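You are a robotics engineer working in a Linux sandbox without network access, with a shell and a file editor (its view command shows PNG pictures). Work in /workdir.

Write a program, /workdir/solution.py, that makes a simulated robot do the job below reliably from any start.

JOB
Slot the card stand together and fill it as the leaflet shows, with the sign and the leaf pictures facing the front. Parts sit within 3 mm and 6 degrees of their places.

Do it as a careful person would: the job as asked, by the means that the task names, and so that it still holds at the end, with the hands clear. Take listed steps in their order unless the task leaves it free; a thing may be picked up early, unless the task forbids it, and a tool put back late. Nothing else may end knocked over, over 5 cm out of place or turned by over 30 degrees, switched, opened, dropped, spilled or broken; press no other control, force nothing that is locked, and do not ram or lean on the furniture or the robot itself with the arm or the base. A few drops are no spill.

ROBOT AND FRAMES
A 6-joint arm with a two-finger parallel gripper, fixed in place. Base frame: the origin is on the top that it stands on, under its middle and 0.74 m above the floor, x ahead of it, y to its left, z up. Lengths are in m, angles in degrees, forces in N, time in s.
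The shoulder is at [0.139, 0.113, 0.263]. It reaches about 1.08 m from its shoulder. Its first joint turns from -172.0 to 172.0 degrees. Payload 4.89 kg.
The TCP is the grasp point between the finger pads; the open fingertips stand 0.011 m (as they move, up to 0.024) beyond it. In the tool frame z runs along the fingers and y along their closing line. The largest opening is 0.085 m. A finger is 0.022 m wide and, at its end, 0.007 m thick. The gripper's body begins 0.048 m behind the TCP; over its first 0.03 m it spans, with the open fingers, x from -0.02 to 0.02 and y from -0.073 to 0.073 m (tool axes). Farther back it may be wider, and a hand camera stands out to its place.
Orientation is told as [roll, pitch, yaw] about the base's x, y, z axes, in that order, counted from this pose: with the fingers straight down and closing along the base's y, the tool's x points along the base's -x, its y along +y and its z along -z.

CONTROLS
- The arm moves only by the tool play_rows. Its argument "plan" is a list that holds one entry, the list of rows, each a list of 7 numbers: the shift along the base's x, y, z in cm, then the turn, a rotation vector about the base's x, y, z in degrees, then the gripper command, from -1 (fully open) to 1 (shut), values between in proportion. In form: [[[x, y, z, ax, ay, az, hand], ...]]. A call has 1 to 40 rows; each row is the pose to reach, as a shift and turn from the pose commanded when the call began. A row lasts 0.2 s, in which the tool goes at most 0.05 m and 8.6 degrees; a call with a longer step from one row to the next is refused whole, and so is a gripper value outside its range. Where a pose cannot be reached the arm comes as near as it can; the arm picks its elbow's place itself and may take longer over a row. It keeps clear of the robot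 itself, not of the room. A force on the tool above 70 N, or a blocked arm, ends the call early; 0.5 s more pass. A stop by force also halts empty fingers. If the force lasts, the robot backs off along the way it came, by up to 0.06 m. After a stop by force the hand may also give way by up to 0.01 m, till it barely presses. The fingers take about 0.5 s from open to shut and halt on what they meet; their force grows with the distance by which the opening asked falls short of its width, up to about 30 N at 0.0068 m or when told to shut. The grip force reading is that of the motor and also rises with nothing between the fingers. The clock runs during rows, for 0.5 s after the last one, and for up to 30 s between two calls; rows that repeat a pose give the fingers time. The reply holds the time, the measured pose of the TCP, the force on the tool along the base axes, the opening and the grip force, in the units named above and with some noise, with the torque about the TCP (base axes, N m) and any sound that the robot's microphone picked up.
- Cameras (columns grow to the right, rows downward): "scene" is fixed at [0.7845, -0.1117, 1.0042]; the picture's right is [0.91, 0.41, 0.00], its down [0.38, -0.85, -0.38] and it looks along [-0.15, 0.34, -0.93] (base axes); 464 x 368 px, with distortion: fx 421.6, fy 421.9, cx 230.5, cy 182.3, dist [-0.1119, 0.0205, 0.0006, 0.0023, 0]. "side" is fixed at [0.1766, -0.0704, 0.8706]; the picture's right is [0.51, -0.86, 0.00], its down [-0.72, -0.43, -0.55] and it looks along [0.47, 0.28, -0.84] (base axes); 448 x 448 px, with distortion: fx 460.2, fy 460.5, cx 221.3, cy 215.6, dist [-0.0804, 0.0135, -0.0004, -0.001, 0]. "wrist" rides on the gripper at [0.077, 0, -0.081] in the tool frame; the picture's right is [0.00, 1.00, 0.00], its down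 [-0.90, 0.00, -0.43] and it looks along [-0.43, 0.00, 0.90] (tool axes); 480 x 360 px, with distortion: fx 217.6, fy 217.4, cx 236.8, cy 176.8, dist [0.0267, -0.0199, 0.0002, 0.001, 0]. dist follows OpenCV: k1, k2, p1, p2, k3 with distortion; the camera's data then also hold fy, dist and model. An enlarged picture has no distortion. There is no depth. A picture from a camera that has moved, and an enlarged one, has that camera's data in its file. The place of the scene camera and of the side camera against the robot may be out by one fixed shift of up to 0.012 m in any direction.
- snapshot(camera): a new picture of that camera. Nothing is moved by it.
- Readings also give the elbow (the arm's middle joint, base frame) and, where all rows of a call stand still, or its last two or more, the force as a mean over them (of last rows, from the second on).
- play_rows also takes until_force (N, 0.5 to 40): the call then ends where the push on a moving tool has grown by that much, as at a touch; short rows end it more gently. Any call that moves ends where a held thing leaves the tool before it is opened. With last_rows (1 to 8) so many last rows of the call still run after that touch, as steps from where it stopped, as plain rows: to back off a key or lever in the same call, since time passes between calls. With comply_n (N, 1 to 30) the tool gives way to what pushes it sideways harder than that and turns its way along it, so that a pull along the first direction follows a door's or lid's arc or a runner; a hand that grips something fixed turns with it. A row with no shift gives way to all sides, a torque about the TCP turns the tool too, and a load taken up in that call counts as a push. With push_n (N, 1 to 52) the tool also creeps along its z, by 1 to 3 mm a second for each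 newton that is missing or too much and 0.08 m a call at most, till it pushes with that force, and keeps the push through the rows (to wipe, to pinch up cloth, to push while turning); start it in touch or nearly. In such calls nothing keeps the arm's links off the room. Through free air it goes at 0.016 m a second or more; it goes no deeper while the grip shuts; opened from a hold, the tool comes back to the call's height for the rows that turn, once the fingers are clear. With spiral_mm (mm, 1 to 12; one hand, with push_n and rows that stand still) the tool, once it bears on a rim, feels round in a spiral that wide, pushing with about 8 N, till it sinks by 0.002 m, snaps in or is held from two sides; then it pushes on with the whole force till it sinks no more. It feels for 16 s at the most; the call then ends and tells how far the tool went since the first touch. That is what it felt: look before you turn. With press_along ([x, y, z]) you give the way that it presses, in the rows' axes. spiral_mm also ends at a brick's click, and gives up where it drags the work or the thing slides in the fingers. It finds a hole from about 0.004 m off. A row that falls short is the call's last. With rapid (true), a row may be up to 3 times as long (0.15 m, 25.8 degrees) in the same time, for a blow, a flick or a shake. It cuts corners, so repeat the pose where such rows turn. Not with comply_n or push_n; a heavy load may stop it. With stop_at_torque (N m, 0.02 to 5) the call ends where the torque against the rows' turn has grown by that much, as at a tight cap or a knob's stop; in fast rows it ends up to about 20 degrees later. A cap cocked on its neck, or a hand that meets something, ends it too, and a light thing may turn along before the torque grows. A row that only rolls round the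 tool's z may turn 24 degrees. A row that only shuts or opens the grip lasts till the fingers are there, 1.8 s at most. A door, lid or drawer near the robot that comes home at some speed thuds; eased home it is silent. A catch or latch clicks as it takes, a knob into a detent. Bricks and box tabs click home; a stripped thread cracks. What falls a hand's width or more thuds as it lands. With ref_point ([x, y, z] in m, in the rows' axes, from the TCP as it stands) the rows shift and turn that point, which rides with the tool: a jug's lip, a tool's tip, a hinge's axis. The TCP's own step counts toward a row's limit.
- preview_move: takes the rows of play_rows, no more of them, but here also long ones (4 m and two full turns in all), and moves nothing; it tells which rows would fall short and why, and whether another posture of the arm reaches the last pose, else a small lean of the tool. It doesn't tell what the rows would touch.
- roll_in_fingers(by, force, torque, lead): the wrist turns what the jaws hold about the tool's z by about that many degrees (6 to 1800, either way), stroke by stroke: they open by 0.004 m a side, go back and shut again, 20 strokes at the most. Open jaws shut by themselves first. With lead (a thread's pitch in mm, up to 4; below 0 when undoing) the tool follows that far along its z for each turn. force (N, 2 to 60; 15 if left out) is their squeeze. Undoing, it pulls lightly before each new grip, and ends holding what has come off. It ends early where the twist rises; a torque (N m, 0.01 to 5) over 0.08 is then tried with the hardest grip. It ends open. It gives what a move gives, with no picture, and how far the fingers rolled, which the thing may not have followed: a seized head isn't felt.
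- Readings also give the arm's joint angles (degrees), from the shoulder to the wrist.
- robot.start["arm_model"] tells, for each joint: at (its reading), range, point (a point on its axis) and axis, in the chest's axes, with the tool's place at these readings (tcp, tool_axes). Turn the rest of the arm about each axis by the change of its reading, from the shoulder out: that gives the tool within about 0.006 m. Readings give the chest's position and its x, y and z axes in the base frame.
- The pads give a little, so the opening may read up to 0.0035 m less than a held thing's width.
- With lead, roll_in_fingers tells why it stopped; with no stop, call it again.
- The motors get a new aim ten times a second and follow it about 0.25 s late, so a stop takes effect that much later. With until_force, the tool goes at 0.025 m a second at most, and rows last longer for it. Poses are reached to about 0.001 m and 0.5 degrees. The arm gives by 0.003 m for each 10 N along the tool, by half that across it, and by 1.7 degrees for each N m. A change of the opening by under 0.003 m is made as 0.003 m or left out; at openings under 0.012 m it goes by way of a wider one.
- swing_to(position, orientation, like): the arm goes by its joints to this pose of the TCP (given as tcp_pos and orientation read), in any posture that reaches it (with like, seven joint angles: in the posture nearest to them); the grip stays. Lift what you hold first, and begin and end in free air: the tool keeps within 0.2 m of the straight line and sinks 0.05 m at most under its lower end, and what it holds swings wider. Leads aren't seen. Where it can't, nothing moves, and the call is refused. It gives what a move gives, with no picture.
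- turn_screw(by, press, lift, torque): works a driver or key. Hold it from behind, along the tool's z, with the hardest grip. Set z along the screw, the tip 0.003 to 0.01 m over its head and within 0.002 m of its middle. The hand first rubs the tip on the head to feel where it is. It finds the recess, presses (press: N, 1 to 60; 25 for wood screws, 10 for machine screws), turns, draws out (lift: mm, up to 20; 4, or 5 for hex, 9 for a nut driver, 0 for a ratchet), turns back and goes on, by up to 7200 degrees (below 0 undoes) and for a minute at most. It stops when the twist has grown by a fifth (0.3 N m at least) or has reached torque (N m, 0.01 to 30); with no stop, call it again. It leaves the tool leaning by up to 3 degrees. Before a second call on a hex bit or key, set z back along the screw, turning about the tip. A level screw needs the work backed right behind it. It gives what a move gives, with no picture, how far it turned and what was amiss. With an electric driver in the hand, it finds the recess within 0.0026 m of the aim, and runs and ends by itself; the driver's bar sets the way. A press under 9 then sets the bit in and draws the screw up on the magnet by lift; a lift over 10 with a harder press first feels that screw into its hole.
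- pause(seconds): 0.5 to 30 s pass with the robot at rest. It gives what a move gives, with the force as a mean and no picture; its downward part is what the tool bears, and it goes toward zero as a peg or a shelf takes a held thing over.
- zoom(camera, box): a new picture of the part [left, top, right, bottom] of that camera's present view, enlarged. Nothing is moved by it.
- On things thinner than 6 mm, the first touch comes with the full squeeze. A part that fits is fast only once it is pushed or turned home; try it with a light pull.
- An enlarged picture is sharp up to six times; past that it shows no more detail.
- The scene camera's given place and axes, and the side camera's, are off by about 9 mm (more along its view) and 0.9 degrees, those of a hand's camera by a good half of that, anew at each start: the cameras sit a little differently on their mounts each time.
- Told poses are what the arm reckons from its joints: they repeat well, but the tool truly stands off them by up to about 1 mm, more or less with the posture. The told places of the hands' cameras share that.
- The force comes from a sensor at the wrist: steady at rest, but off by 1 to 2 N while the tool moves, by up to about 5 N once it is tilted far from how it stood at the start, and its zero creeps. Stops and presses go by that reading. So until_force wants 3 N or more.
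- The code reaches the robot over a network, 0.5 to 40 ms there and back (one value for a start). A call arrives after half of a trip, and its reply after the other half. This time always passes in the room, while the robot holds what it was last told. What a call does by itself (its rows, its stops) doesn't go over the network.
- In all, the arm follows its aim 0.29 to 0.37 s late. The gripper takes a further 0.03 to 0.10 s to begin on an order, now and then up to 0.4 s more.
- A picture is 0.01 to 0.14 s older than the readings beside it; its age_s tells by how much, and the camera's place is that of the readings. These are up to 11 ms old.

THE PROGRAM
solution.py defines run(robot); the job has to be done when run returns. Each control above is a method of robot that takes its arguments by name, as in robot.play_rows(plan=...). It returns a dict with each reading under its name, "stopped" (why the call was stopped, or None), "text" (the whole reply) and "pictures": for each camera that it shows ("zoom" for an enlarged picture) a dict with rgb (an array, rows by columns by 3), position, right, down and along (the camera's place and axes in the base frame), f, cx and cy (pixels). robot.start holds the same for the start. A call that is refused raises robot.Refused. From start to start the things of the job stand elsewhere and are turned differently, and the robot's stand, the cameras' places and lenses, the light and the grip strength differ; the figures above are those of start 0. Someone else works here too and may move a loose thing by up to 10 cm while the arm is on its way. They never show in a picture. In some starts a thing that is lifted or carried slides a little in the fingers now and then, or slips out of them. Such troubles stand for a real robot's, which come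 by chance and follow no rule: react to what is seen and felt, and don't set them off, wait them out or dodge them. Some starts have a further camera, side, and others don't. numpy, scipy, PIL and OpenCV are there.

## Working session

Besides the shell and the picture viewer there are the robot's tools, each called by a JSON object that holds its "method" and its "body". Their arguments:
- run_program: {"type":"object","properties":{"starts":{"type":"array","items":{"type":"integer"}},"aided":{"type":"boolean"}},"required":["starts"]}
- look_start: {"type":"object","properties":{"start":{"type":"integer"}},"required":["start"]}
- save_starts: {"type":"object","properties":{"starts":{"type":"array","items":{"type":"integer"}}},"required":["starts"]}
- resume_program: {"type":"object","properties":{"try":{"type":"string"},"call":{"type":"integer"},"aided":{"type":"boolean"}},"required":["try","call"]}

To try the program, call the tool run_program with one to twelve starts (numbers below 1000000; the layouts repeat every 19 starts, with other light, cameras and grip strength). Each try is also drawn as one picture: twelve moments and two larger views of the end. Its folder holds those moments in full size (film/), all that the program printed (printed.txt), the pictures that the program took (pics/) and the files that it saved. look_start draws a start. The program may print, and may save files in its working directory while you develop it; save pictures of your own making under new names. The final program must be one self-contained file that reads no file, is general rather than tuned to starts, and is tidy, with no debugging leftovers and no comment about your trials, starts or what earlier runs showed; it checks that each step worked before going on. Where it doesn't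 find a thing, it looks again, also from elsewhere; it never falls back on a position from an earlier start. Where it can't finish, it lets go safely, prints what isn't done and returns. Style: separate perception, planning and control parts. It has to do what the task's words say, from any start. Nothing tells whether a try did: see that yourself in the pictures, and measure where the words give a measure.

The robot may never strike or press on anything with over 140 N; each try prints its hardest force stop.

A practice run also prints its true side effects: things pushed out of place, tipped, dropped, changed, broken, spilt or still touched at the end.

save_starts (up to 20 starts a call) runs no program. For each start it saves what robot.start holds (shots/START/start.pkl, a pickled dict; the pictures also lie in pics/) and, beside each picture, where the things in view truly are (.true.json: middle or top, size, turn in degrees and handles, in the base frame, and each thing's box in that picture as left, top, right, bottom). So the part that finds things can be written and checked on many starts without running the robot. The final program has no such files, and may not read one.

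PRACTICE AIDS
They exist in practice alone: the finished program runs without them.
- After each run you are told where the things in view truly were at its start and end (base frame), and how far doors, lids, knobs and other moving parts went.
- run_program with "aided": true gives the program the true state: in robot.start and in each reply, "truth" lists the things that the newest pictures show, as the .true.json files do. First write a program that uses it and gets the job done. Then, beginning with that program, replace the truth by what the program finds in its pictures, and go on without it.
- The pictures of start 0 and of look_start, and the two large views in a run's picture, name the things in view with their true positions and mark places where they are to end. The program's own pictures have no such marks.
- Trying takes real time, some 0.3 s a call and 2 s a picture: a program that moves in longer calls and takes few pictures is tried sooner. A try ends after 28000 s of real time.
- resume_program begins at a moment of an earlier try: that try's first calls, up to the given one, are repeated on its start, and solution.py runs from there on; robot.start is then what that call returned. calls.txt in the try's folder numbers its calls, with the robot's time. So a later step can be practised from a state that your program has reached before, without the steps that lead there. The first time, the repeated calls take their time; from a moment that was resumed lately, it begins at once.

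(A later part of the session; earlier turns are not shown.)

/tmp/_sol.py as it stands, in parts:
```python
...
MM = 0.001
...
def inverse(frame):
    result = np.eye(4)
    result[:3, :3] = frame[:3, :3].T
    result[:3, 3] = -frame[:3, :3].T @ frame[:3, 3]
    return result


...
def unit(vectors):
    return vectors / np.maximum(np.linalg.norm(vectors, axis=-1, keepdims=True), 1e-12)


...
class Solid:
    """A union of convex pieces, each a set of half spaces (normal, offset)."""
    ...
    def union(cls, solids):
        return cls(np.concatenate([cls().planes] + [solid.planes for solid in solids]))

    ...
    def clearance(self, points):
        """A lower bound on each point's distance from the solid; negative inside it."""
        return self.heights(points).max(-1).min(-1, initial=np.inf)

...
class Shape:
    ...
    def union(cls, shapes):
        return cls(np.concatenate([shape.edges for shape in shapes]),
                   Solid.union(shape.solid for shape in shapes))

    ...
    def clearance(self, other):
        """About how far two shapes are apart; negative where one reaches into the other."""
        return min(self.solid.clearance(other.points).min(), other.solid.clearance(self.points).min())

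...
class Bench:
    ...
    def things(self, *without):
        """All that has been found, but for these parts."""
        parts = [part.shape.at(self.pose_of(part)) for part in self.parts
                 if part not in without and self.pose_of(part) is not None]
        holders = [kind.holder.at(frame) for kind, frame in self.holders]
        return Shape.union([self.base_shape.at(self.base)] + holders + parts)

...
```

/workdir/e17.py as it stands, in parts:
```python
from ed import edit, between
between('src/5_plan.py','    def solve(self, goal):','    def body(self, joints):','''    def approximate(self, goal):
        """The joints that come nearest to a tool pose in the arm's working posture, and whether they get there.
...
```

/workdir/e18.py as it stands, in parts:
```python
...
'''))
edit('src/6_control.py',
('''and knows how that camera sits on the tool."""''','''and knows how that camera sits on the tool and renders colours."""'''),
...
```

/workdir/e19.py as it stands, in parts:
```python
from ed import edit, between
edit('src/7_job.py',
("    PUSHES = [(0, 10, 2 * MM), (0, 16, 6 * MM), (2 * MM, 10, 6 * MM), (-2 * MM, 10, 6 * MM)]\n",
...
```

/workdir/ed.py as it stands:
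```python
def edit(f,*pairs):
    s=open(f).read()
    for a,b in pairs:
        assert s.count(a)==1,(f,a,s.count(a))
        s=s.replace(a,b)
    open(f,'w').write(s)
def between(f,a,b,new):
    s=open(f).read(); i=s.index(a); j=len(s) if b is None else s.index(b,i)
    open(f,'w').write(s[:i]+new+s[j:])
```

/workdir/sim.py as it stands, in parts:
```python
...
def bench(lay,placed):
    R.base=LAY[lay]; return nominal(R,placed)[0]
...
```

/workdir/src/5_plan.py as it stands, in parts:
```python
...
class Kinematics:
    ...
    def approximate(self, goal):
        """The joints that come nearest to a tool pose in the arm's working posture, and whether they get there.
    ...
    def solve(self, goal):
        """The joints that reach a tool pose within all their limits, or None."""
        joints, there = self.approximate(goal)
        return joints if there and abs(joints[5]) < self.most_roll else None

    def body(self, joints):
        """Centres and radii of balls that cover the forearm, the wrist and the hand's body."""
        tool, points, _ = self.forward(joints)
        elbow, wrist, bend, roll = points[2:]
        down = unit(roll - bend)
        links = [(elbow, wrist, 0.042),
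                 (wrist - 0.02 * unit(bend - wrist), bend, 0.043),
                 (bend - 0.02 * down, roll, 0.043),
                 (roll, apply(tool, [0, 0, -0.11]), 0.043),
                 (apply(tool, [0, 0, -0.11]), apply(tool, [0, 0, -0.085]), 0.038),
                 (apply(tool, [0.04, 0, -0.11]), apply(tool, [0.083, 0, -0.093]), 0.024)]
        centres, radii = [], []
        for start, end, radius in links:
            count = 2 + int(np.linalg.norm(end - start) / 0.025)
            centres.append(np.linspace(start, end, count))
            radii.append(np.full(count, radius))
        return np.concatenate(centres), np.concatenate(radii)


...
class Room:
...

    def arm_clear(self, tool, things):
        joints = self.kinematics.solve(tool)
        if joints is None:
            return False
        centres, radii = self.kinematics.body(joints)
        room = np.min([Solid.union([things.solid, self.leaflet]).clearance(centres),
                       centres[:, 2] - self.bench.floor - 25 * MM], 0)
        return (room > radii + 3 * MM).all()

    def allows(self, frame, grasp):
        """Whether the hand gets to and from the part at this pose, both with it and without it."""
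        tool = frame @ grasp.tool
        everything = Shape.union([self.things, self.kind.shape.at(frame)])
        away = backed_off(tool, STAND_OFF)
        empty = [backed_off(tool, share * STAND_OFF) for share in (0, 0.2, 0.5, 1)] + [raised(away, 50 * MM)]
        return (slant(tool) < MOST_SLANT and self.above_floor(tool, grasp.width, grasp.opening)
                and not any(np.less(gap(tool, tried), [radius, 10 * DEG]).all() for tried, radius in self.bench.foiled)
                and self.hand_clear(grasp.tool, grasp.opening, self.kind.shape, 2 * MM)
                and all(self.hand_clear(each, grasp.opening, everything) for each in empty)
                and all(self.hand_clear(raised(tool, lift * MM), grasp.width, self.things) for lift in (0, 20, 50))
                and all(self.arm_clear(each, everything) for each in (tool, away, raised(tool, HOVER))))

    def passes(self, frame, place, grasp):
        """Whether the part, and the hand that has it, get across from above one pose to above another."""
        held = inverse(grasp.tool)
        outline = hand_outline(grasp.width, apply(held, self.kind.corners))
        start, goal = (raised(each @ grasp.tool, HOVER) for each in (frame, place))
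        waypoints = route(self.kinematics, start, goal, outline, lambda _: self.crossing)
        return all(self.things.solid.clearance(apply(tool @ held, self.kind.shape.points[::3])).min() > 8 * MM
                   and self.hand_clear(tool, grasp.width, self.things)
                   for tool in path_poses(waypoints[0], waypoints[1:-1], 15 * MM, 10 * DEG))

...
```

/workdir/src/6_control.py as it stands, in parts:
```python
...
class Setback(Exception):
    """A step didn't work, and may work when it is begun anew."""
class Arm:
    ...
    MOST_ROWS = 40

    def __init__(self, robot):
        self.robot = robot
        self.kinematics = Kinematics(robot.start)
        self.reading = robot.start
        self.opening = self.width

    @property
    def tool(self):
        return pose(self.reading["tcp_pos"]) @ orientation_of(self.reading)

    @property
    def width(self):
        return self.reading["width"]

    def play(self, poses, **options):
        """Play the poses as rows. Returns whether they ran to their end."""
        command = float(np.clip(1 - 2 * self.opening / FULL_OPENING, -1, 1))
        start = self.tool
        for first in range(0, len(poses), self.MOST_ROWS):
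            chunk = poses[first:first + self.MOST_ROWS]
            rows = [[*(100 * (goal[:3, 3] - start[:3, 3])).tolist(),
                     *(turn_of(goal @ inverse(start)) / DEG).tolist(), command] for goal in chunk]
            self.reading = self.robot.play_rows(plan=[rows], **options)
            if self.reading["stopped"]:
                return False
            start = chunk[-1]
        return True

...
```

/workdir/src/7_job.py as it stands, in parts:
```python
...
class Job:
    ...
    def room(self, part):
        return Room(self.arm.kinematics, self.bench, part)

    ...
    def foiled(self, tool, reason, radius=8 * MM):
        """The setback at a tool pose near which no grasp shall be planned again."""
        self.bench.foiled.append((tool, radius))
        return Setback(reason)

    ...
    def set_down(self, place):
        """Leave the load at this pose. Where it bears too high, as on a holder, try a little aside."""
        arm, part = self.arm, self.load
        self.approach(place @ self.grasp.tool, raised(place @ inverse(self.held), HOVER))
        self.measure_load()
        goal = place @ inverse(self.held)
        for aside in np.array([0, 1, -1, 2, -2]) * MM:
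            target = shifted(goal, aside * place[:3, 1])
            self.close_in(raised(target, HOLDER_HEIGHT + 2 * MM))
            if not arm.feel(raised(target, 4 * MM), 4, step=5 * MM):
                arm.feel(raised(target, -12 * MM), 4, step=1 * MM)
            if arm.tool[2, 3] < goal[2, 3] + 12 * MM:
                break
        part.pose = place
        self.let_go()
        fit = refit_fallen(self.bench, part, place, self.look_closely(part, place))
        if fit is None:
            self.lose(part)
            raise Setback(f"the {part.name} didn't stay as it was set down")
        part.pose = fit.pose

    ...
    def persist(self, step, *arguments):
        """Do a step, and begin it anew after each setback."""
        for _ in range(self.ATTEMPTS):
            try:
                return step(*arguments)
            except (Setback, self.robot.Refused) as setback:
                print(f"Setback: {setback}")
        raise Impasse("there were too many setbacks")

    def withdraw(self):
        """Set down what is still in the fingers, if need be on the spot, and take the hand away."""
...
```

```bash
cd /workdir && cat > e20.py <<'E'
from ed import edit, between
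edit('src/5_plan.py',
("links = [(elbow, wrist, 0.042),","links = [(elbow, wrist + 0.025 * unit(wrist - elbow), 0.042),"),
("    def arm_clear(self, tool, things):","    def arm_clear(self, tool, things, margin=3 * MM):"),
("        return (room > radii + 3 * MM).all()","        return (room > radii + margin).all()"),
('''    def passes(self, frame''','''    def tolerates(self, tool):
        """Whether the arm still has room at a planned pose that has since been corrected."""
        return self.arm_clear(tool, self.things, -8 * MM)

    def passes(self, frame'''))
edit('src/6_control.py',
('''    def play(self, poses, **options):''','''    @property
    def blocked(self):
        return "blocked" in (self.reading.get("stopped") or "")

    def play(self, poses, **options):'''),
('''            if self.reading["stopped"]:
                return False
''','''            if self.blocked:
                raise Setback(self.reading["stopped"])
            if self.reading["stopped"]:
                return False
'''))
edit('src/7_job.py',
('''        goal = place @ inverse(self.held)
        for aside''','''        goal = place @ inverse(self.held)
        if not self.room(part).tolerates(goal):
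            raise Setback(f"the {part.name} has turned in the fingers")
        for aside'''),
('''                print(f"Setback: {setback}")
''','''                print(f"Setback: {setback}")
                if self.arm.blocked:
                    self.bench.foiled.append((self.arm.tool, 50 * MM))
'''))
E
cat sim.py; cp -r src /tmp/src_before; python e20.py
```

```text
from devb import *
import sys
from scipy.optimize import linprog
R=Run('032_start72'); K=Kinematics(R.L[0][2])
LAY={'a':pv([760,230,9,0,0,0]),'b':pv([710,225,9,0,0,0]),'c':pv([660,230,9,0,0,0]),'d':pv([630,-320,9,0,0,-45]),'e':pv([764,214,9,0,0,-1]),'f':pv([760,217,9,0,0,2])}
def bench(lay,placed):
    R.base=LAY[lay]; return nominal(R,placed)[0]
def drop_flat(b,p,frame):
    """rest pose of a flat part let down at this level pose, None where it would lie on something tall"""
    k=p.kind; th=b.things(p); frame=frame.copy()
    pts=apply(frame,k.outline(1).points); mid=apply(frame,k.middle)
    G=grid(steps(k.size[0]/2,0.003),[0],np.arange(0.001,k.size[2],0.002)); inner=apply(frame,G[k.shape.solid.clearance(G)<0])
    P=np.vstack([pts,inner]); zs=np.arange(0,0.2,0.001)
    H=np.full(len(P),b.floor)-BOARD_THICKNESS*(b.insets(P)<0)
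    for z in zs[:45:1]:
        Q=P.copy(); Q[:,2]=b.floor+z; H=np.where(th.solid.clearance(Q)<0,b.floor+z+0.001,H)
    if H.max()>b.floor+0.036: return None
    for z in zs[45::8]:
        Q=P.copy(); Q[:,2]=b.floor+z
        if (th.solid.clearance(Q)<0.004).any(): return None
    A=np.c_[np.ones(len(P)),P[:,:2]-mid[:2]]
    z,sx,sy=linprog([1,0,0],A_ub=-A,b_ub=-H,bounds=[(None,None)]*3).x
    n=unit(np.array([-sx,-sy,1.])); t=np.cross([0,0,1],n); t=unit(t)*np.arcsin(np.linalg.norm(t))
    return pose([mid[0],mid[1],z+k.size[1]/2/n[2]],t)@pose(-mid)@frame
def sample(lay,idx,seed):
    rng=np.random.default_rng([idx,seed]); b=bench(lay,idx); p=b.parts[idx]; k=p.kind
    for _ in range(200):
        s=rng.random(); a=p.pose; e=b.base@p.seat
        at=pose(a[:3,3]+s*(e[:3,3]-a[:3,3])+np.r_[rng.normal(0,0.015,2),0],[0,0,yaw_of(a)+rng.normal(0,14*DEG)])
        T=drop_flat(b,p,at@FLAT[rng.integers(2)])
        if T is not None: p.pose=T; return b,p
def flatten(k,frame):
    n=frame[:3,1]*np.sign(frame[2,1]); t=np.cross(n,[0,0,1]); m=apply(frame,k.middle)
    return pose(m,unit(t)*np.arcsin(min(1,np.linalg.norm(t))))@pose(-m)@frame
def play(b,p,most=9):
    out=[]
    for n in range(most):
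        if Room(K,b,p).seat_grasp(p.pose): out.append('READY'); break
        r=next_move(K,b,p)
        if r is None:
            s=Room(K,b,p).shove(p.pose)
            r=None if s else clearing_move(K,b,p,neighbours(b,p,0.1))
            if s is None and r is None: out.append('NONE'); break
        if r is None:
            d=(s[-1]-s[0])[:3,3]*[1,1,0]; d=d-unit(d)*0.01; out.append('shove%+.0f%+.0f'%tuple((inverse(b.base)[:3,:3]@d*1000)[:2]))
            T=shifted(p.pose,d); F=drop_flat(b,p,flatten(p.kind,T)) if abs(T[2,1])>0.7 else None; p.pose=T if F is None else F; continue
        s=show_move(b,r); out.append(f'{"" if r[0] is p else s[0][:7]+":"}{s[1][0]}{s[3]}/{s[4]}a{s[5]}@{s[6][0]:.0f},{s[6][1]:.0f}{"EFU"[abs(s[7]).argmax()]}')
        r[0].pose=r[2]
    else: out.append('LONG')
    return out
def case(c):
    lay,idx,seed=c.split(','); b,p=sample(lay,int(idx),int(seed)); t=time.time()
    T=inverse(b.base)@p.pose
    head=f'{c} {(apply(T,p.kind.middle)*1000).round().astype(int)} up{T[2,:3].round(1)} y{yaw_of(T)/DEG:.0f}'
    print(head,' '.join(play(b,p)),f'{time.time()-t:.0f}s',flush=True)
if __name__=='__main__':
    for c in sys.argv[1:]: case(c)
```

```bash
cd /workdir && python - <<'E'
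from ed import edit, between
between('src/5_plan.py','    def arm_clear(self','    def allows(self','''    def arm_room(self, joints, things):
        """How far the arm keeps off these things, the leaflet and whatever lies low on the table."""
        centres, radii = self.kinematics.body(joints)
        room = np.minimum(Solid.union([things.solid, self.leaflet]).clearance(centres),
                          centres[:, 2] - self.bench.floor - 25 * MM)
        return (room - radii).min()

    def arm_clear(self, tool, things):
        joints = self.kinematics.solve(tool)
        return joints is not None and self.arm_room(joints, things) > 3 * MM

''')
edit('src/5_plan.py',("return self.arm_clear(tool, self.things, -8 * MM)","return self.arm_room(self.kinematics.approximate(tool)[0], self.things) > -8 * MM"))
E
C1="a,0,1 a,2,1 a,4,2 a,6,3 a,7,1 a,8,2 a,9,3 a,10,4 a,1,5"; C2="d,0,1 d,2,1 d,4,2 d,6,3 d,7,1 d,8,2 d,9,3 d,10,4 c,3,5"
(OMP_NUM_THREADS=1 timeout 560 python sim.py $C1 > s1.txt 2>&1 & sleep 2; OMP_NUM_THREADS=1 timeout 560 python sim.py $C2 > s2.txt 2>&1 & wait); cat s1.txt s2.txt
```

```text
a,0,1 [-141   23   21] up[ 0.1 -0.9 -0.3] y53 e40/68a63@164,-28U READY 5s
a,2,1 [-111 -112   19] up[ 0.   0.9 -0.4] y3 e49/45a22@-156,-132E f45/45a292@-156,-132U READY 24s
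a,4,2 [-211  -60   20] up[0.1 1.  0. ] y14 e27/60a74@-156,-132E READY 19s
a,6,3 [-250  132    3] up[ 0. -1.  0.] y-8 e15/75a47@-228,-52E READY 9s
a,7,1 [ 280 -114   23] up[-0.   0.9 -0.4] y-10 e26/15a126@-156,84F e45/45a176@-236,-60E READY 64s
a,8,2 [152   5  20] up[ 0.   1.  -0.3] y-2 e2/2a58@-188,84F e47/45a63@260,-28E f30/60a331@-100,-124U READY 32s
a,9,3 [117 -91  33] up[ 0.1  0.9 -0.4] y20 e57/45a176@-236,-60E READY 14s
a,10,4 [207   9  20] up[ 0.   1.  -0.3] y7 e23/75a126@-172,-108E f45/45a292@-148,-132U READY 17s
a,1,5 [-70  15  33] up[0. 1. 0.] y92 e45/45a40@-172,60E f45/45a495@-135,-24U READY 16s
d,0,1 [-143   28   20] up[ 0.1 -1.  -0.3] y53 e39/68a63@172,-36U READY 6s
d,2,1 [-107 -120    3] up[0. 1. 0.] y3 e15/75a47@180,-12E f30/60a331@-172,-132U READY 13s
d,4,2 [-203  -59   20] up[0.2 1.  0.1] y15 e32/45a88@252,-36E f45/45a292@-12,-132U READY 11s
d,6,3 [-260  120   10] up[ 0.  -1.  -0.3] y-8 e13/75a43@-156,-132E READY 8s
d,7,1 [  42 -114   26] up[-0.1  0.9 -0.3] y-9 e33/60a191@260,-28E f30/60a331@28,-116U READY 10s
d,8,2 [147  -1  19] up[ 0.   1.  -0.3] y-2 green c:f0/0a351@-188,60U e17/8a146@-148,-132F e45/45a176@228,-108E f45/45a292@-180,-132U READY 160s
d,9,3 [ 118 -102   29] up[ 0.1  0.9 -0.3] y21 e55/45a176@260,-28E f30/60a331@-100,-124U READY 21s
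d,10,4 [203   3  19] up[-0.   1.  -0.3] y7 e22/75a47@204,-44E f30/60a281@-180,-132U READY 17s
c,3,5 [-261 -126   15] up[-0.2  1.   0. ] y-2 e55/45a61@252,-36E f45/45a292@-12,-132U READY 10s
```

```bash
cd /workdir; ls; cat build.sh; wc -l src/*.py
```

```text
__pycache__
build.sh
cal1.py
cal2.py
cal3.py
chk.py
dev.py
devb.py
devfit.py
drop.py
drop2.py
e1.py
e10.py
e11.py
e12.py
e13.py
e14.py
e15.py
e16.py
e17.py
e18.py
e19.py
e2.py
e20.py
e3.py
e4.py
e5.py
e6.py
e7.py
e8.py
e9.py
ed.py
explib.py
he0.npy
heldset.py
knock.py
mont.py
mv.py
pics
r1.py
rec.py
runs
s1.txt
s2.txt
shots
sim.py
solution.py
src
src_v1
src_v2
src_v3
src_v4
start0
t1.py
t10.py
t11.py
t12.py
t13.py
t14.py
t15.py
t16.py
t17.py
t18.py
t19.py
t2.py
t20.py
t21.py
t22.py
t23.py
t24.py
t25.py
t26.py
t27.py
t28.py
t29.py
t3.py
t30.py
t31.py
t32.py
t33.py
t34.py
t35.py
t36.py
t37.py
t38.py
t39.py
t4.py
t40.py
t41.py
t42.py
t43.py
t44.py
t45.py
t46.py
t47.py
t48.py
t49.py
t5.py
t50.py
t51.py
t52.py
t53.py
t54.py
t55.py
t56.py
t57.py
t58.py
t59.py
t6.py
t60.py
t62.py
t63.py
t64.py
t65.py
t66.py
t67.py
t68.py
t69.py
t7.py
t70.py
t71.py
t72.py
t73.py
t74.py
t75.py
t76.py
t8.py
t9.py
tr.sh
x1.py
x2.py
#!/bin/bash
cd /workdir; cat src/[0-9]*.py "$@" > solution.py; python -m py_compile solution.py && wc -l solution.py
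    24 src/0_head.py
   219 src/1_geometry.py
   291 src/2_kit.py
   297 src/3_view.py
   416 src/4_search.py
   526 src/5_plan.py
   117 src/6_control.py
   458 src/7_job.py
  2348 total
```

```bash
cd /workdir; cat src/0_head.py src/6_control.py src/7_job.py rec.py tr.sh
```

```text
"""Slot the card stand together and fill it as its leaflet shows.

Perception fits polyhedral models of the parts to edges in the pictures, planning picks grasps
and paths that the arm reaches without touching anything, and control plays them with force
guards. Lengths are in metres and angles in radians unless a name says otherwise; a pose is a
4 x 4 matrix.
"""
import contextlib
import copy
import itertools
import math
from dataclasses import dataclass, field, replace
from functools import cached_property, lru_cache, partial

import cv2
import numpy as np
from scipy.ndimage import gaussian_filter1d
from scipy.optimize import least_squares
from scipy.spatial import ConvexHull, KDTree
from scipy.spatial.transform import Rotation

MM = 0.001
DEG = np.pi / 180



# ======================================================================================
# Control: the arm and its camera
# ======================================================================================

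class Setback(Exception):
    """A step didn't work, and may work when it is begun anew."""


class Arm:
    """Moves the tool by poses in the base frame and keeps the newest reading."""
    MOST_ROWS = 40

    def __init__(self, robot):
        self.robot = robot
        self.kinematics = Kinematics(robot.start)
        self.reading = robot.start
        self.opening = self.width

    @property
    def tool(self):
        return pose(self.reading["tcp_pos"]) @ orientation_of(self.reading)

    @property
    def width(self):
        return self.reading["width"]

    @property
    def blocked(self):
        return "blocked" in (self.reading.get("stopped") or "")

    def play(self, poses, **options):
        """Play the poses as rows. Returns whether they ran to their end."""
        command = float(np.clip(1 - 2 * self.opening / FULL_OPENING, -1, 1))
        start = self.tool
        for first in range(0, len(poses), self.MOST_ROWS):
            chunk = poses[first:first + self.MOST_ROWS]
            rows = [[*(100 * (goal[:3, 3] - start[:3, 3])).tolist(),
                     *(turn_of(goal @ inverse(start)) / DEG).tolist(), command] for goal in chunk]
            self.reading = self.robot.play_rows(plan=[rows], **options)
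            if self.blocked:
                raise Setback(self.reading["stopped"])
            if self.reading["stopped"]:
                return False
            start = chunk[-1]
        return True

    def move(self, *waypoints, step=30 * MM):
        """Move through free air."""
        poses = path_poses(self.tool, waypoints, step, 6 * DEG)
        if not self.play(poses + poses[-1:]):
            raise Setback(self.reading["stopped"])

    def feel(self, goal, force, step=4 * MM):
        """Move slowly toward a pose. Returns whether the tool met something on the way."""
        poses = path_poses(self.tool, [goal], step, 3 * DEG)
        return not self.play(poses + poses[-1:], until_force=force)

    def travel(self, goal, skyline, load):
        """Go to a pose, crossing with the hand and the points of its load above a skyline."""
        self.move(*route(self.kinematics, self.tool, goal, hand_outline(self.opening, load), skyline))

    def set_opening(self, opening):
        self.opening = opening
        self.play([self.tool] * 3)


class Eyes:
    """Takes pictures with the hand camera, and knows how that camera sits on the tool and renders colours."""

    def __init__(self, robot, arm):
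        self.robot, self.arm = robot, arm
        self.sample = robot.start["pictures"]["wrist"]
        self.told = inverse(arm.tool) @ told_pose(self.sample)
        self.camera = self.told
        self.gains = 1

    def view_of(self, picture, load=Solid()):
        """The tool's position is taken from the arm's reading, its turn from the finer camera data."""
        tool = told_pose(picture) @ inverse(self.told)
        tool[:3, 3] = self.arm.tool[:3, 3]
        return View(picture, tool, self.camera, Solid.union([finger_solid(self.arm.width), load]), self.gains)

    def expected(self):
        """The camera as it now stands, without a new picture."""
        return View(self.sample, self.arm.tool, self.camera, finger_solid(self.arm.width))

    def look(self):
        return self.view_of(self.robot.snapshot(camera="wrist")["pictures"]["wrist"])

    def look_afresh(self):
        """A picture in which the empty fingers set the white balance, for it and for those that follow."""
        view = self.look()
        grey = view.finger_grey()
        view.gains = self.gains = FINGER_TINT * grey[1] / grey
        return view

    def look_at(self, points, margin=15, load=Solid()):
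        """A picture that is enlarged as far as these points, with a margin in pixels, allow.

        `load` is a held solid in the tool's frame, past which the camera has to look.
        """
        view = self.expected()
        pixels = np.clip(view.project(points), 0, view.size)
        low, high = pixels.min(0) - margin, pixels.max(0) + margin
        size = view.size * np.clip(((high - low) / view.size).max(), 1 / 5, 0.95)
        corner = np.clip((low + high - size) / 2, 0, view.size - size)
        box = np.r_[corner, corner + size].round().astype(int).tolist()
        return self.view_of(self.robot.zoom(camera="wrist", box=box)["pictures"]["zoom"], load)

    def look_at_ends(self, shape):
        """Enlarged pictures of a held plate's ends, with room for it to have slid in the fingers."""
        local = shape.at(inverse(self.arm.tool))
        shown = self.expected().in_sight(shape) & (local.directions == 1)
        ends = [shape.points[shown & side] for side in (local.points[:, 0] > 0, local.points[:, 0] <= 0)]
        return [self.look_at(np.vstack([end, end - [0, 0, 20 * MM]]), 28) for end in ends if len(end)] or [self.look()]


# ======================================================================================
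# Control: the job
# ======================================================================================

class Impasse(Exception):
    """The job can't go on."""


class Job:
    STEPS, ATTEMPTS, MOVES = 27, 14, 8
    FIRST_HEIGHT = 0.32
    CALIBRATION_VIEWS = [(0.27, 0, 0), (0.27, 0, 25), (0.27, 90, 25), (0.24, 90, -10), (0.27, 45, 20)]
    SIDES = [[(yaw, lean) for yaw in (75, 60, 45, 30) for lean in (10, 22, 32)],
             [(yaw, lean) for yaw in (5, -20) for lean in (10, 22, 32)],
             [(40, -14), (40, -4), (115, 10), (-50, 15), (40, 42)]]
    OVER_THE_KIT = [(-0.24, -0.02, 0.04), (0.24, -0.02, 0.04), (0, -0.05, 0.04), (0, 0.03, 0.15)]
    AROUND_THE_KIT = [(x, y, 0.04) for y in (0.15, -0.2) for x in (-0.25, 0.25)]
    PUSHES = [  # force, and in mm: how far aside, how far past the seat at most, how far short of it at most
        (10, 0, 14, 2), (14, 0, 6, 6), (10, 2, 6, 6), (10, -2, 6, 6)]

    def __init__(self, robot):
        self.robot = robot
        self.arm = Arm(robot)
        self.eyes = Eyes(robot, self.arm)
        self.bench = Bench()
        self.home = self.arm.tool
        self.load = None  # the part in the fingers
        self.grasp = None  # how it was taken
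        self.held = None  # its pose in the tool's frame
        self.refusals = 0  # how often it didn't go in since it was taken

    def load_points(self):
        return np.zeros((0, 3)) if self.load is None else apply(self.held, self.load.shape.points[::2])

    def load_solid(self):
        return Solid() if self.load is None else self.load.shape.solid.at(self.held)

    def go(self, goal):
        height = self.FIRST_HEIGHT if self.bench.base is None else self.bench.top() + HOVER
        self.arm.travel(goal, lambda _: height, self.load_points())

    def viewpoints(self, target, choices):
        return viewpoints(self.arm.kinematics, target, yaw_of(self.bench.mat), choices)

    def room(self, part):
        return Room(self.arm.kinematics, self.bench, part)

    # Finding things

    def likely_spots(self):
        """Places to look for the base: those that the fixed cameras suggest, then all in reach."""
        for camera in ("scene", "side"):
            if camera in self.robot.start["pictures"]:
                picture = self.robot.snapshot(camera=camera)["pictures"][camera]
                yield from (spot[:3, 3] for spot in spot_base(self.bench.base_shape, View(picture)))
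        for radius, heading in grid([0.72, 0.47], steps(60 * DEG, 20 * DEG)):
            yield np.array([radius * np.cos(heading), radius * np.sin(heading), 10 * MM])

    def find_base(self):
        for spot in self.likely_spots():
            heading = np.arctan2(spot[1], spot[0])
            for tool in viewpoints(self.arm.kinematics, spot, heading, [(0.36, 0, 10), (0.36, 0, 25)])[:1]:
                self.go(tool)
                fit = find_stand(self.bench, [self.eyes.look_afresh()], pose(spot), 0.15, UNCALIBRATED)
                if fit:
                    self.bench.base = self.bench.mat = levelled(fit.pose)
                    return
        raise Setback("the base wasn't found")

    def calibrate(self):
        """Find how the hand camera sits by looking at the base from several sides."""
        bench, sightings, views = self.bench, [], []
        for tool in self.viewpoints(apply(bench.base, [0, 0, BASE_HEIGHT]), self.CALIBRATION_VIEWS):
            self.go(tool)
            view = self.eyes.look_at(apply(bench.base, bench.base_shape.points), margin=22)
            fit = find_stand(bench, [view], bench.base, 0.04, UNCALIBRATED)
            if not fit:
                raise Setback("the base wasn't where it had been")
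            sightings.append(fit.pose)
            views.append(view)
        if len(views) < 3:
            raise Setback("the base is out of reach")
        camera, fit = calibrate(bench.base_shape, views, sightings)
        if fit.support < 0.9:
            raise Setback("the views of the base don't agree")
        self.eyes.camera, bench.base, bench.mat = camera, fit.pose, fit.pose

    def look_around(self, points, distance, sides):
        """Views of these points from those sides that the arm reaches, with the fingers kept above the kit."""
        target, views = (points.min(0) + points.max(0)) / 2, []
        distance = max(distance, self.bench.top() + 0.15 - target[2]) + 0.06 * (self.load is not None)
        for side in sides:
            for tool in self.viewpoints(target, [(distance, yaw, lean) for yaw, lean in side])[:1]:
                self.go(tool)
                views.append(self.eyes.look_at(points, 8, self.load_solid()))
        return views

    def look_closely(self, part, frame):
        ahead = (yaw_of(frame @ pose(turn=[0, 0, np.pi / 2])) - yaw_of(self.bench.mat)) / DEG
        front = [(ahead + aside, lean) for lean in (15, 0) for aside in (0, 30, -30)] if part.printed else []
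        return self.look_around(apply(frame, part.kind.corners), 0.25, self.SIDES + [front])

    def lookouts(self, hints=()):
        """Level poses to search around, with views of each; those near the hinted positions first."""
        mat = self.bench.mat
        hinted = [(*apply(inverse(mat), hint)[:2], 0.04) for hint in hints]
        inner = sorted(self.OVER_THE_KIT, key=lambda spot: math.dist(spot[:2], hinted[0][:2]) if hinted else 0)
        for x, y, height in inner[:2] + hinted + inner[2:] + self.AROUND_THE_KIT:
            place = mat @ pose([x, y, 0])
            views = self.look_around(apply(place, grid([-0.14, 0.14], [-0.13, 0.13], [height])), 0.36, self.SIDES)
            if len(views) > 1:
                yield place, views

    def survey(self):
        self.find_base()
        self.calibrate()
        bench = self.bench
        for count, (place, views) in enumerate(self.lookouts(), 1):
            bench.first_views += views
            for part in bench.parts:
                if part.pose is None:
                    part.pose = find_delivered(bench, part, views, place)
                    if part.pose is not None:
                        bench.holders.append((part.kind, levelled(part.pose)))
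            if count >= len(self.OVER_THE_KIT) and all(part.pose is not None for part in bench.parts):
                return

    def lose(self, part, *positions):
        """Forget where a part is, and note where to look for it first."""
        part.hints = [*positions, apply(part.pose, part.kind.middle)]
        part.pose = None

    def search(self, part):
        fits = []
        for place, views in self.lookouts(part.hints):
            fit = find_fallen(self.bench, part, views, place)
            fit = fit and refit_fallen(self.bench, part, fit.pose, self.look_closely(part, fit.pose))
            if fit:
                fits.append(fit)
                if fit.merit > CONVINCING:
                    break
        if not fits:
            raise Impasse(f"the {part.name} wasn't found")
        part.pose, part.hints = max(fits, key=lambda each: each.merit).pose, []

    def sight_stand(self):
        """Measure the stand from where the hand is. Returns whether it showed where it had been."""
        bench = self.bench
        view = self.eyes.look_at(apply(bench.base, bench.frame().points), 8, self.load_solid())
        fit = find_stand(bench, [view], bench.base, 0)
        if fit:
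            bench.base = levelled(fit.pose)
        return fit is not None

    def search_stand(self):
        bench = self.bench
        for place, views in self.lookouts([bench.base[:3, 3]]):
            fit = find_stand(bench, views, place, LOOKOUT_REACH)
            if fit:
                bench.base = levelled(fit.pose)
                return
        raise Impasse("the stand wasn't found")

    # Taking and leaving parts

    def holds(self):
        return self.load is not None and -4 * MM < self.arm.width - self.grasp.width < 2.5 * MM

    def foiled(self, tool, reason, radius=8 * MM):
        """The setback at a tool pose near which no grasp shall be planned again."""
        self.bench.foiled.append((tool, radius))
        return Setback(reason)

    def approach(self, goal, near):
        """Go to a pose near the goal, and check that the arm got there."""
        self.go(near)
        if gap(self.arm.tool, near)[0] > 5 * MM:
            raise self.foiled(goal, "the arm fell short", 40 * MM)

    def pick(self, part, grasp):
        arm, goal = self.arm, part.pose @ grasp.tool
        arm.opening = grasp.opening
        self.approach(goal, backed_off(goal, STAND_OFF))
        views = [self.eyes.look_at(apply(part.pose, part.kind.corners))]
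        fit = fit_resting(part.shape, part.pose, views, IN_A_HOLDER, self.bench.things(part).solid)
        if fit.support < 0.7:
            self.lose(part)
            raise self.foiled(goal, f"the {part.name} wasn't where it had been")
        part.pose = fit.pose
        goal = part.pose @ grasp.tool
        arm.move(backed_off(goal, 45 * MM))
        if arm.feel(goal, 8, step=5 * MM) and gap(arm.tool, goal)[0] > 3 * MM:
            arm.move(backed_off(goal, STAND_OFF))
            self.lose(part)
< truncated lines 338-362 >
...l, above), 8, step=5 * MM):
                return

    def set_down(self, place):
        """Leave the load at this pose. Where it bears too high, as on a holder, try a little aside."""
        arm, part = self.arm, self.load
        self.approach(place @ self.grasp.tool, raised(place @ inverse(self.held), HOVER))
        self.measure_load()
        goal = place @ inverse(self.held)
        if not self.room(part).tolerates(goal):
            raise Setback(f"the {part.name} has turned in the fingers")
        for aside in np.array([0, 1, -1, 2, -2]) * MM:
            target = shifted(goal, aside * place[:3, 1])
            self.close_in(raised(target, HOLDER_HEIGHT + 2 * MM))
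            if not arm.feel(raised(target, 4 * MM), 4, step=5 * MM):
                arm.feel(raised(target, -12 * MM), 4, step=1 * MM)
            if arm.tool[2, 3] < goal[2, 3] + 12 * MM:
                break
        part.pose = place
        self.let_go()
        fit = refit_fallen(self.bench, part, place, self.look_closely(part, place))
        if fit is None:
            self.lose(part)
            raise Setback(f"the {part.name} didn't stay as it was set down")
        part.pose = fit.pose

    def put_aside(self):
        """Set the load down on a free spot, upright if that can be done."""
        room, grasp = self.room(self.load), replace(self.grasp, tool=inverse(self.held))
        attitudes = UPRIGHT + FLAT + ON_END + [self.arm.tool @ self.held]
        places = [place for attitude in attitudes for place in room.on_board(attitude)]
        places = (room.in_holders(np.eye(4)) if self.load.kind is SIDE else []) + places
        place = next((place for place in places if room.allows(place, grasp)), None)
        if place is None:
            raise Impasse(f"there is no room to set the {self.load.name} down")
        self.set_down(place)

    def shove(self, part, start, end):
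        """Slide a part with the shut fingers."""
        arm = self.arm
        arm.opening = 0
        self.go(raised(start, STAND_OFF))
        self.lose(part)
        if not arm.feel(start, 6, step=5 * MM):
            arm.feel(end, 8)
        arm.move(raised(blend(arm.tool, start, 0.1), STAND_OFF))

    def improve(self, part):
        """Bring a part a step nearer to being ready: move it, shove it, or make room round it."""
        kinematics, bench = self.arm.kinematics, self.bench
        move = next_move(kinematics, bench, part)
        push = None if move else self.room(part).shove(part.pose)
        if not (move or push):
            move = clearing_move(kinematics, bench, part, neighbours(bench, part, 0.1))
        if move:
            thing, grasp, place = move
            self.pick(thing, grasp)
            self.set_down(place)
        elif push:
            self.shove(part, *push)
        elif stand_hinders(kinematics, bench, part):
            self.persist(self.take_off, bench.unplace(bench.placed[-1]))
        else:
            raise Impasse(f"the hand can't get at the {part.name}")

    def fetch(self, part):
        """Make a part ready to go to its seat, and take it unless others have to go on first."""
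        for _ in range(self.MOVES):
            for lost in self.bench.parts:
                if lost.pose is None and (lost is part or lost.hints):
                    self.search(lost)
            if self.bench.is_seated(part, part.pose):
                return
            grasp = self.room(part).seat_grasp(part.pose)
            if grasp:
                if part is self.bench.due:
                    self.pick(part, grasp)
                return
            self.improve(part)
        raise Setback(f"the {part.name} isn't upright yet")

    # Putting parts on the stand

    def seat_tool(self):
        """The tool's pose at which the load is in its seat."""
        return self.bench.base @ self.load.seat @ inverse(self.held)

    def hover_tool(self):
        return raised(self.seat_tool(), self.load.kind.entry + HOVER)

    def cross(self):
        """Bring the load by a low way to above its seat, higher than anything on the stand."""
        drop = -(self.load_points() @ self.seat_tool()[2, :3]).min()
        goal = lifted(self.arm.kinematics, self.hover_tool(), self.bench.top() + HOVER + drop)
        self.arm.travel(goal, partial(self.bench.skyline, self.load), self.load_points())

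    def carry(self):
        """Bring the load close over its seat, and measure it and the stand from the same spot."""
        self.cross()
        if not self.sight_stand():
            self.search_stand()
            self.cross()
        self.arm.move(self.hover_tool())
        self.measure_load()
        self.sight_stand()

    def insert(self):
        """Lower the load until it bears. Where that is too high, push harder, then a little aside.

        A push that makes the load slide in the fingers ends without a stop, but with a lasting force.
        """
        arm, part, goal = self.arm, self.load, self.seat_tool()
        self.refusals += 1
        unloaded = arm.reading["force"][2]
        self.close_in(raised(goal, part.kind.entry))
        for force, aside, past, short in self.PUSHES:
            target = shifted(goal, aside * MM * (self.bench.base @ part.seat)[:3, 0])
            if aside:
                arm.feel(raised(target, arm.tool[2, 3] - goal[2, 3] + 3 * MM), 8)
            if not self.holds():
                raise Setback(f"the {part.name} slipped out")
            bears = arm.feel(raised(target, -past * MM), force, step=3 * MM) or arm.reading["force"][2] > unloaded + 4
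            if arm.tool[2, 3] < goal[2, 3] + short * MM:
                if bears:
                    return
                break
        arm.move(raised(arm.tool, part.kind.entry), step=8 * MM)
        raise Setback(f"the {part.name} didn't go in")

    def sits(self, part, views):
        """Whether a part is in its seat; where these views leave a doubt, look closely from several sides."""
        seat = self.bench.base @ part.seat
        return seems_seated(self.bench, part, views) or seems_seated(self.bench, part, self.look_closely(part, seat))

    def confirm(self, part):
        part.pose = self.bench.base @ part.seat
        if not self.sits(part, [self.eyes.look_at(apply(part.pose, part.kind.corners))]):
            self.lose(part)
            raise Setback(f"the {part.name} isn't in its place")

    def tidy_hand(self, part):
        """After a setback, keep hold only of this part, and only in a grip that may yet seat it."""
        if self.load is not None and not self.holds():
            self.lose(self.load, self.arm.tool[:3, 3])
            self.let_go()
        if self.load is not None and not (self.load is part and self.grasp.by_faces and self.refusals < 2
                                          and slant(inverse(self.held)) < 45 * DEG):
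            self.put_aside()

    def install(self, part):
        self.tidy_hand(part)
        if self.load is None:
            self.fetch(part)
        if self.load is part:
            self.carry()
            self.insert()
            self.let_go()
            self.confirm(part)
        if part is self.bench.due:
            self.bench.placed.append(part)

    def take_off(self, part):
        """Take a part that was put on the stand off again, and leave it on the board."""
        self.tidy_hand(None)
        if part.pose is None:
            self.search(part)
        if self.bench.is_seated(part, part.pose):
            grasp = self.room(part).seat_grasp(part.pose)
            if grasp is None:
                raise Impasse(f"the hand can't get at the {part.name}")
            self.pick(part, grasp)
            self.put_aside()

    def review(self):
        """The first box on the finished stand that has been knocked out of its seat, or None."""
        bench = self.bench
        points = apply(bench.base, np.vstack([part.shape.at(part.seat).points for part in bench.parts]))
        views = self.look_around(points, 0.3, self.SIDES)
        fit = find_stand(bench, views, bench.base, 0)
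        if fit is None:
            self.search_stand()
            raise Setback("the stand wasn't where it had been")
        bench.base = levelled(fit.pose)
        return next((part for part in bench.parts if not part.kind.slotted and not self.sits(part, views)), None)

    def persist(self, step, *arguments):
        """Do a step, and begin it anew after each setback."""
        for _ in range(self.ATTEMPTS):
            try:
                return step(*arguments)
            except (Setback, self.robot.Refused) as setback:
                print(f"Setback: {setback}")
                if self.arm.blocked:
                    self.bench.foiled.append((self.arm.tool, 50 * MM))
        raise Impasse("there were too many setbacks")

    def withdraw(self):
        """Set down what is still in the fingers, if need be on the spot, and take the hand away."""
        troubles = Setback, Impasse, self.robot.Refused
        with contextlib.suppress(*troubles):
            if self.holds():
                self.put_aside()
        with contextlib.suppress(*troubles):
            if self.holds():
                self.arm.feel(raised(self.arm.tool, self.bench.floor - self.arm.tool[2, 3]), 4)
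                self.let_go()
            self.go(self.home)

    def build(self):
        """Put the parts on in their order. Where one ends out of place, go back to it and on from there."""
        bench = self.bench
        for _ in range(self.STEPS):
            if bench.due:
                self.persist(self.install, bench.due)
                continue
            amiss = self.persist(self.review)
            if amiss is None:
                return
            print(f"Setback: the {amiss.name} was knocked out of its place")
            while bench.placed[-1] is not amiss:
                self.persist(self.take_off, bench.unplace(bench.placed[-1]))
            self.lose(bench.unplace(amiss))
        raise Impasse("the parts didn't stay in their places")

    def run(self):
        bench = self.bench
        try:
            self.persist(self.survey)
            self.build()
        except Impasse as impasse:
            left = ", ".join(part.name for part in bench.parts if part not in bench.placed)
            print(f"Stopped, because {impasse}. Not in place: {left}.")
        finally:
            self.withdraw()


def run(robot):
    Job(robot).run()


# ---- development recorder ----
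import pickle as _pk, time as _tm, traceback as _tb
_LOG=[]; _TR=open('trace.txt','w')
np.set_printoptions(precision=2,suppress=True,linewidth=200)
def _f(T): return str(np.r_[T[:3,3]*1000,turn_of(T)/DEG])
def _t(*a): print(f'[{len(_LOG)-1}]',*a,file=_TR,flush=True)
class _Rec:
    def __init__(s, robot):
        s._r=robot; s.start=robot.start; s.Refused=robot.Refused; _LOG.append(('start',{},robot.start))
    def __getattr__(s,n):
        def call(**k):
            r=getattr(s._r,n)(**k); _LOG.append((n,k,r))
            if r.get('stopped') and 'as much as was asked' not in r['stopped']: _t('   STOP',r['stopped'][:150],r.get('tcp_pos'),r.get('force'),r.get('width'))
            for key in r:
                if 'sound' in key or 'hear' in key: _t('   SOUND',key,r[key])
            return r
        return call
def _wrap(owner,name,post=None,pre=None):
    d=globals() if owner is None else None
    if (name not in d) if owner is None else not hasattr(owner,name): return
    fn=d[name] if owner is None else getattr(owner,name)
    def w(*a,**k):
        c=pre(*a,**k) if pre else None
        try: r=fn(*a,**k)
        except Exception as e:
            _t(name,'RAISED',repr(e)); raise
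        if post: post(r,c,*a,**k)
        return r
    if owner is None: d[name]=w
    else: setattr(owner,name,w)
def _ff(f): return 'None' if f is None else f'{f.support:.2f}/{f.count}/{f.merit:.0f}'
_wrap(None,'calibrate',lambda r,c,*a:(np.save('cal.npy',[r[0],r[1].pose]),_t('calibrate',(r[0][:3,3]*1000).round(1),_f(r[1].pose),_ff(r[1]))))
_wrap(None,'find_stand',lambda r,c,b,v,near,ext,*a,**k:_t('  stand',ext,_ff(r),'' if r is None else _f(inverse(near)@r.pose)))
_wrap(None,'fit_held',lambda r,c,p,h,v:_t('  held',_ff(r),len(v),_f(inverse(h)@r.pose)))
def _rel(b,T): return 'None' if T is None else _f(inverse(b.base)@T)
def _att(k,T): return f'c={apply(T,k.middle)*1000} up={T[2,:3]} yaw={yaw_of(T)/DEG:.0f}'
_wrap(None,'find_delivered',lambda r,c,b,p,*a:r is not None and _t('delivered',p.name,_rel(b,r)))
for _n in ('find_fallen','refit_fallen'): _wrap(None,_n,(lambda n:lambda r,c,b,p,*a:(_t('  ',n,p.name,_ff(r),'' if r is None else _att(p.kind,r.pose),f'{_tm.process_time()-c:.0f}s')))(_n),lambda b,p,*a:(_dump(b,p,a),_tm.process_time())[1])
_DUMP=[]
def _dump(b,p,a):
    _DUMP.append(dict(i=len(_LOG)-1,base=b.base,poses=[q.pose for q in b.parts],placed=len(b.placed),homes=[([SIDE,RAIL,BOX].index(k),T) for k,T in b.holders],part=b.parts.index(p),arg=[x for x in a if isinstance(x,np.ndarray)]))
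_wrap(None,'next_move',lambda r,c,k,b,p:_t('  MOVE',None if r is None else (r[0].name,'faces' if r[1].by_faces else 'edges',round(r[1].width*1000),'slants',round(slant(r[0].pose@r[1].tool)/DEG),round(slant(r[2]@r[1].tool)/DEG),'area',round(grip_area(r[0].kind,r[1])*1e6),_att(r[0].kind,inverse(b.base)@r[2])),f'{_tm.process_time()-c:.0f}s'),lambda k,b,p:(_dump(b,p,()),_tm.process_time())[1])
_wrap(Job,'pick',lambda r,c,j,p,g:_t('  picked w',j.arm.width,_f(inverse(c)@p.pose)),lambda j,p,g:(_t('==',p.name,(g.tool[:3,3]*1000).round(),round(slant(g.tool)/DEG)),p.pose)[1])
_wrap(Job,'insert',lambda r,c,j:_t('  insert',len(_LOG)-c,_f(inverse(j.bench.base@j.load.seat)@j.arm.tool@j.held),j.arm.reading['force']),lambda j:len(_LOG))
_wrap(None,'seems_seated',lambda r,c,b,p,v:_t('  seated',r,len(v)))
_wrap(Room,'shove',lambda r,c,*a:_t('  SHOVE',None if r is None else (_f(r[0]),(r[1]-r[0])[:3,3]*1000)))
_wrap(Job,'let_go',None,lambda j:_t('  let go',j.arm.width,'' if j.load is None else _att(j.load.kind,j.arm.tool@j.held),j.arm.reading['force']))
_fs=fit_resting
def fit_resting(*a,**k):
    import sys
    r=_fs(*a,**k); n=sys._getframe(1).f_code.co_name
    if n not in('<listcomp>','fit_all'): _t('    fit',n,_ff(r),_f(inverse(a[1])@r.pose) if n=='seems_seated' else '')
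    return r
for _n in ('install','survey','take_off'): _wrap(Job,_n)
_wrap(Job,'review',lambda r,c,j:_t('REVIEW',r and r.name),lambda j:(_t('review begins'),np.save('endbase.npy',j.bench.base)))
_run=run
def run(robot):
    r=_Rec(robot); t=_tm.process_time()
    try: _run(r)
    except Exception: _t(_tb.format_exc()); print(_tb.format_exc()[-400:])
    finally:
        _pk.dump(_LOG,open('log.pkl','wb')); _pk.dump(_DUMP,open('dump.pkl','wb')); print('cpu',round(_tm.process_time()-t),'calls',len(_LOG))
#!/bin/bash
grep -v "delivered\|  stand 0\|fit seems\|seated True\|  held 0.[89]\|  held 1\|fit pick 0.[89]\|fit pick 1\|picked w\|  insert [0-9]\|  let go\|RAISED Setback('dropped\|SOUND" runs/$1/trace.txt | cut -c1-170
```

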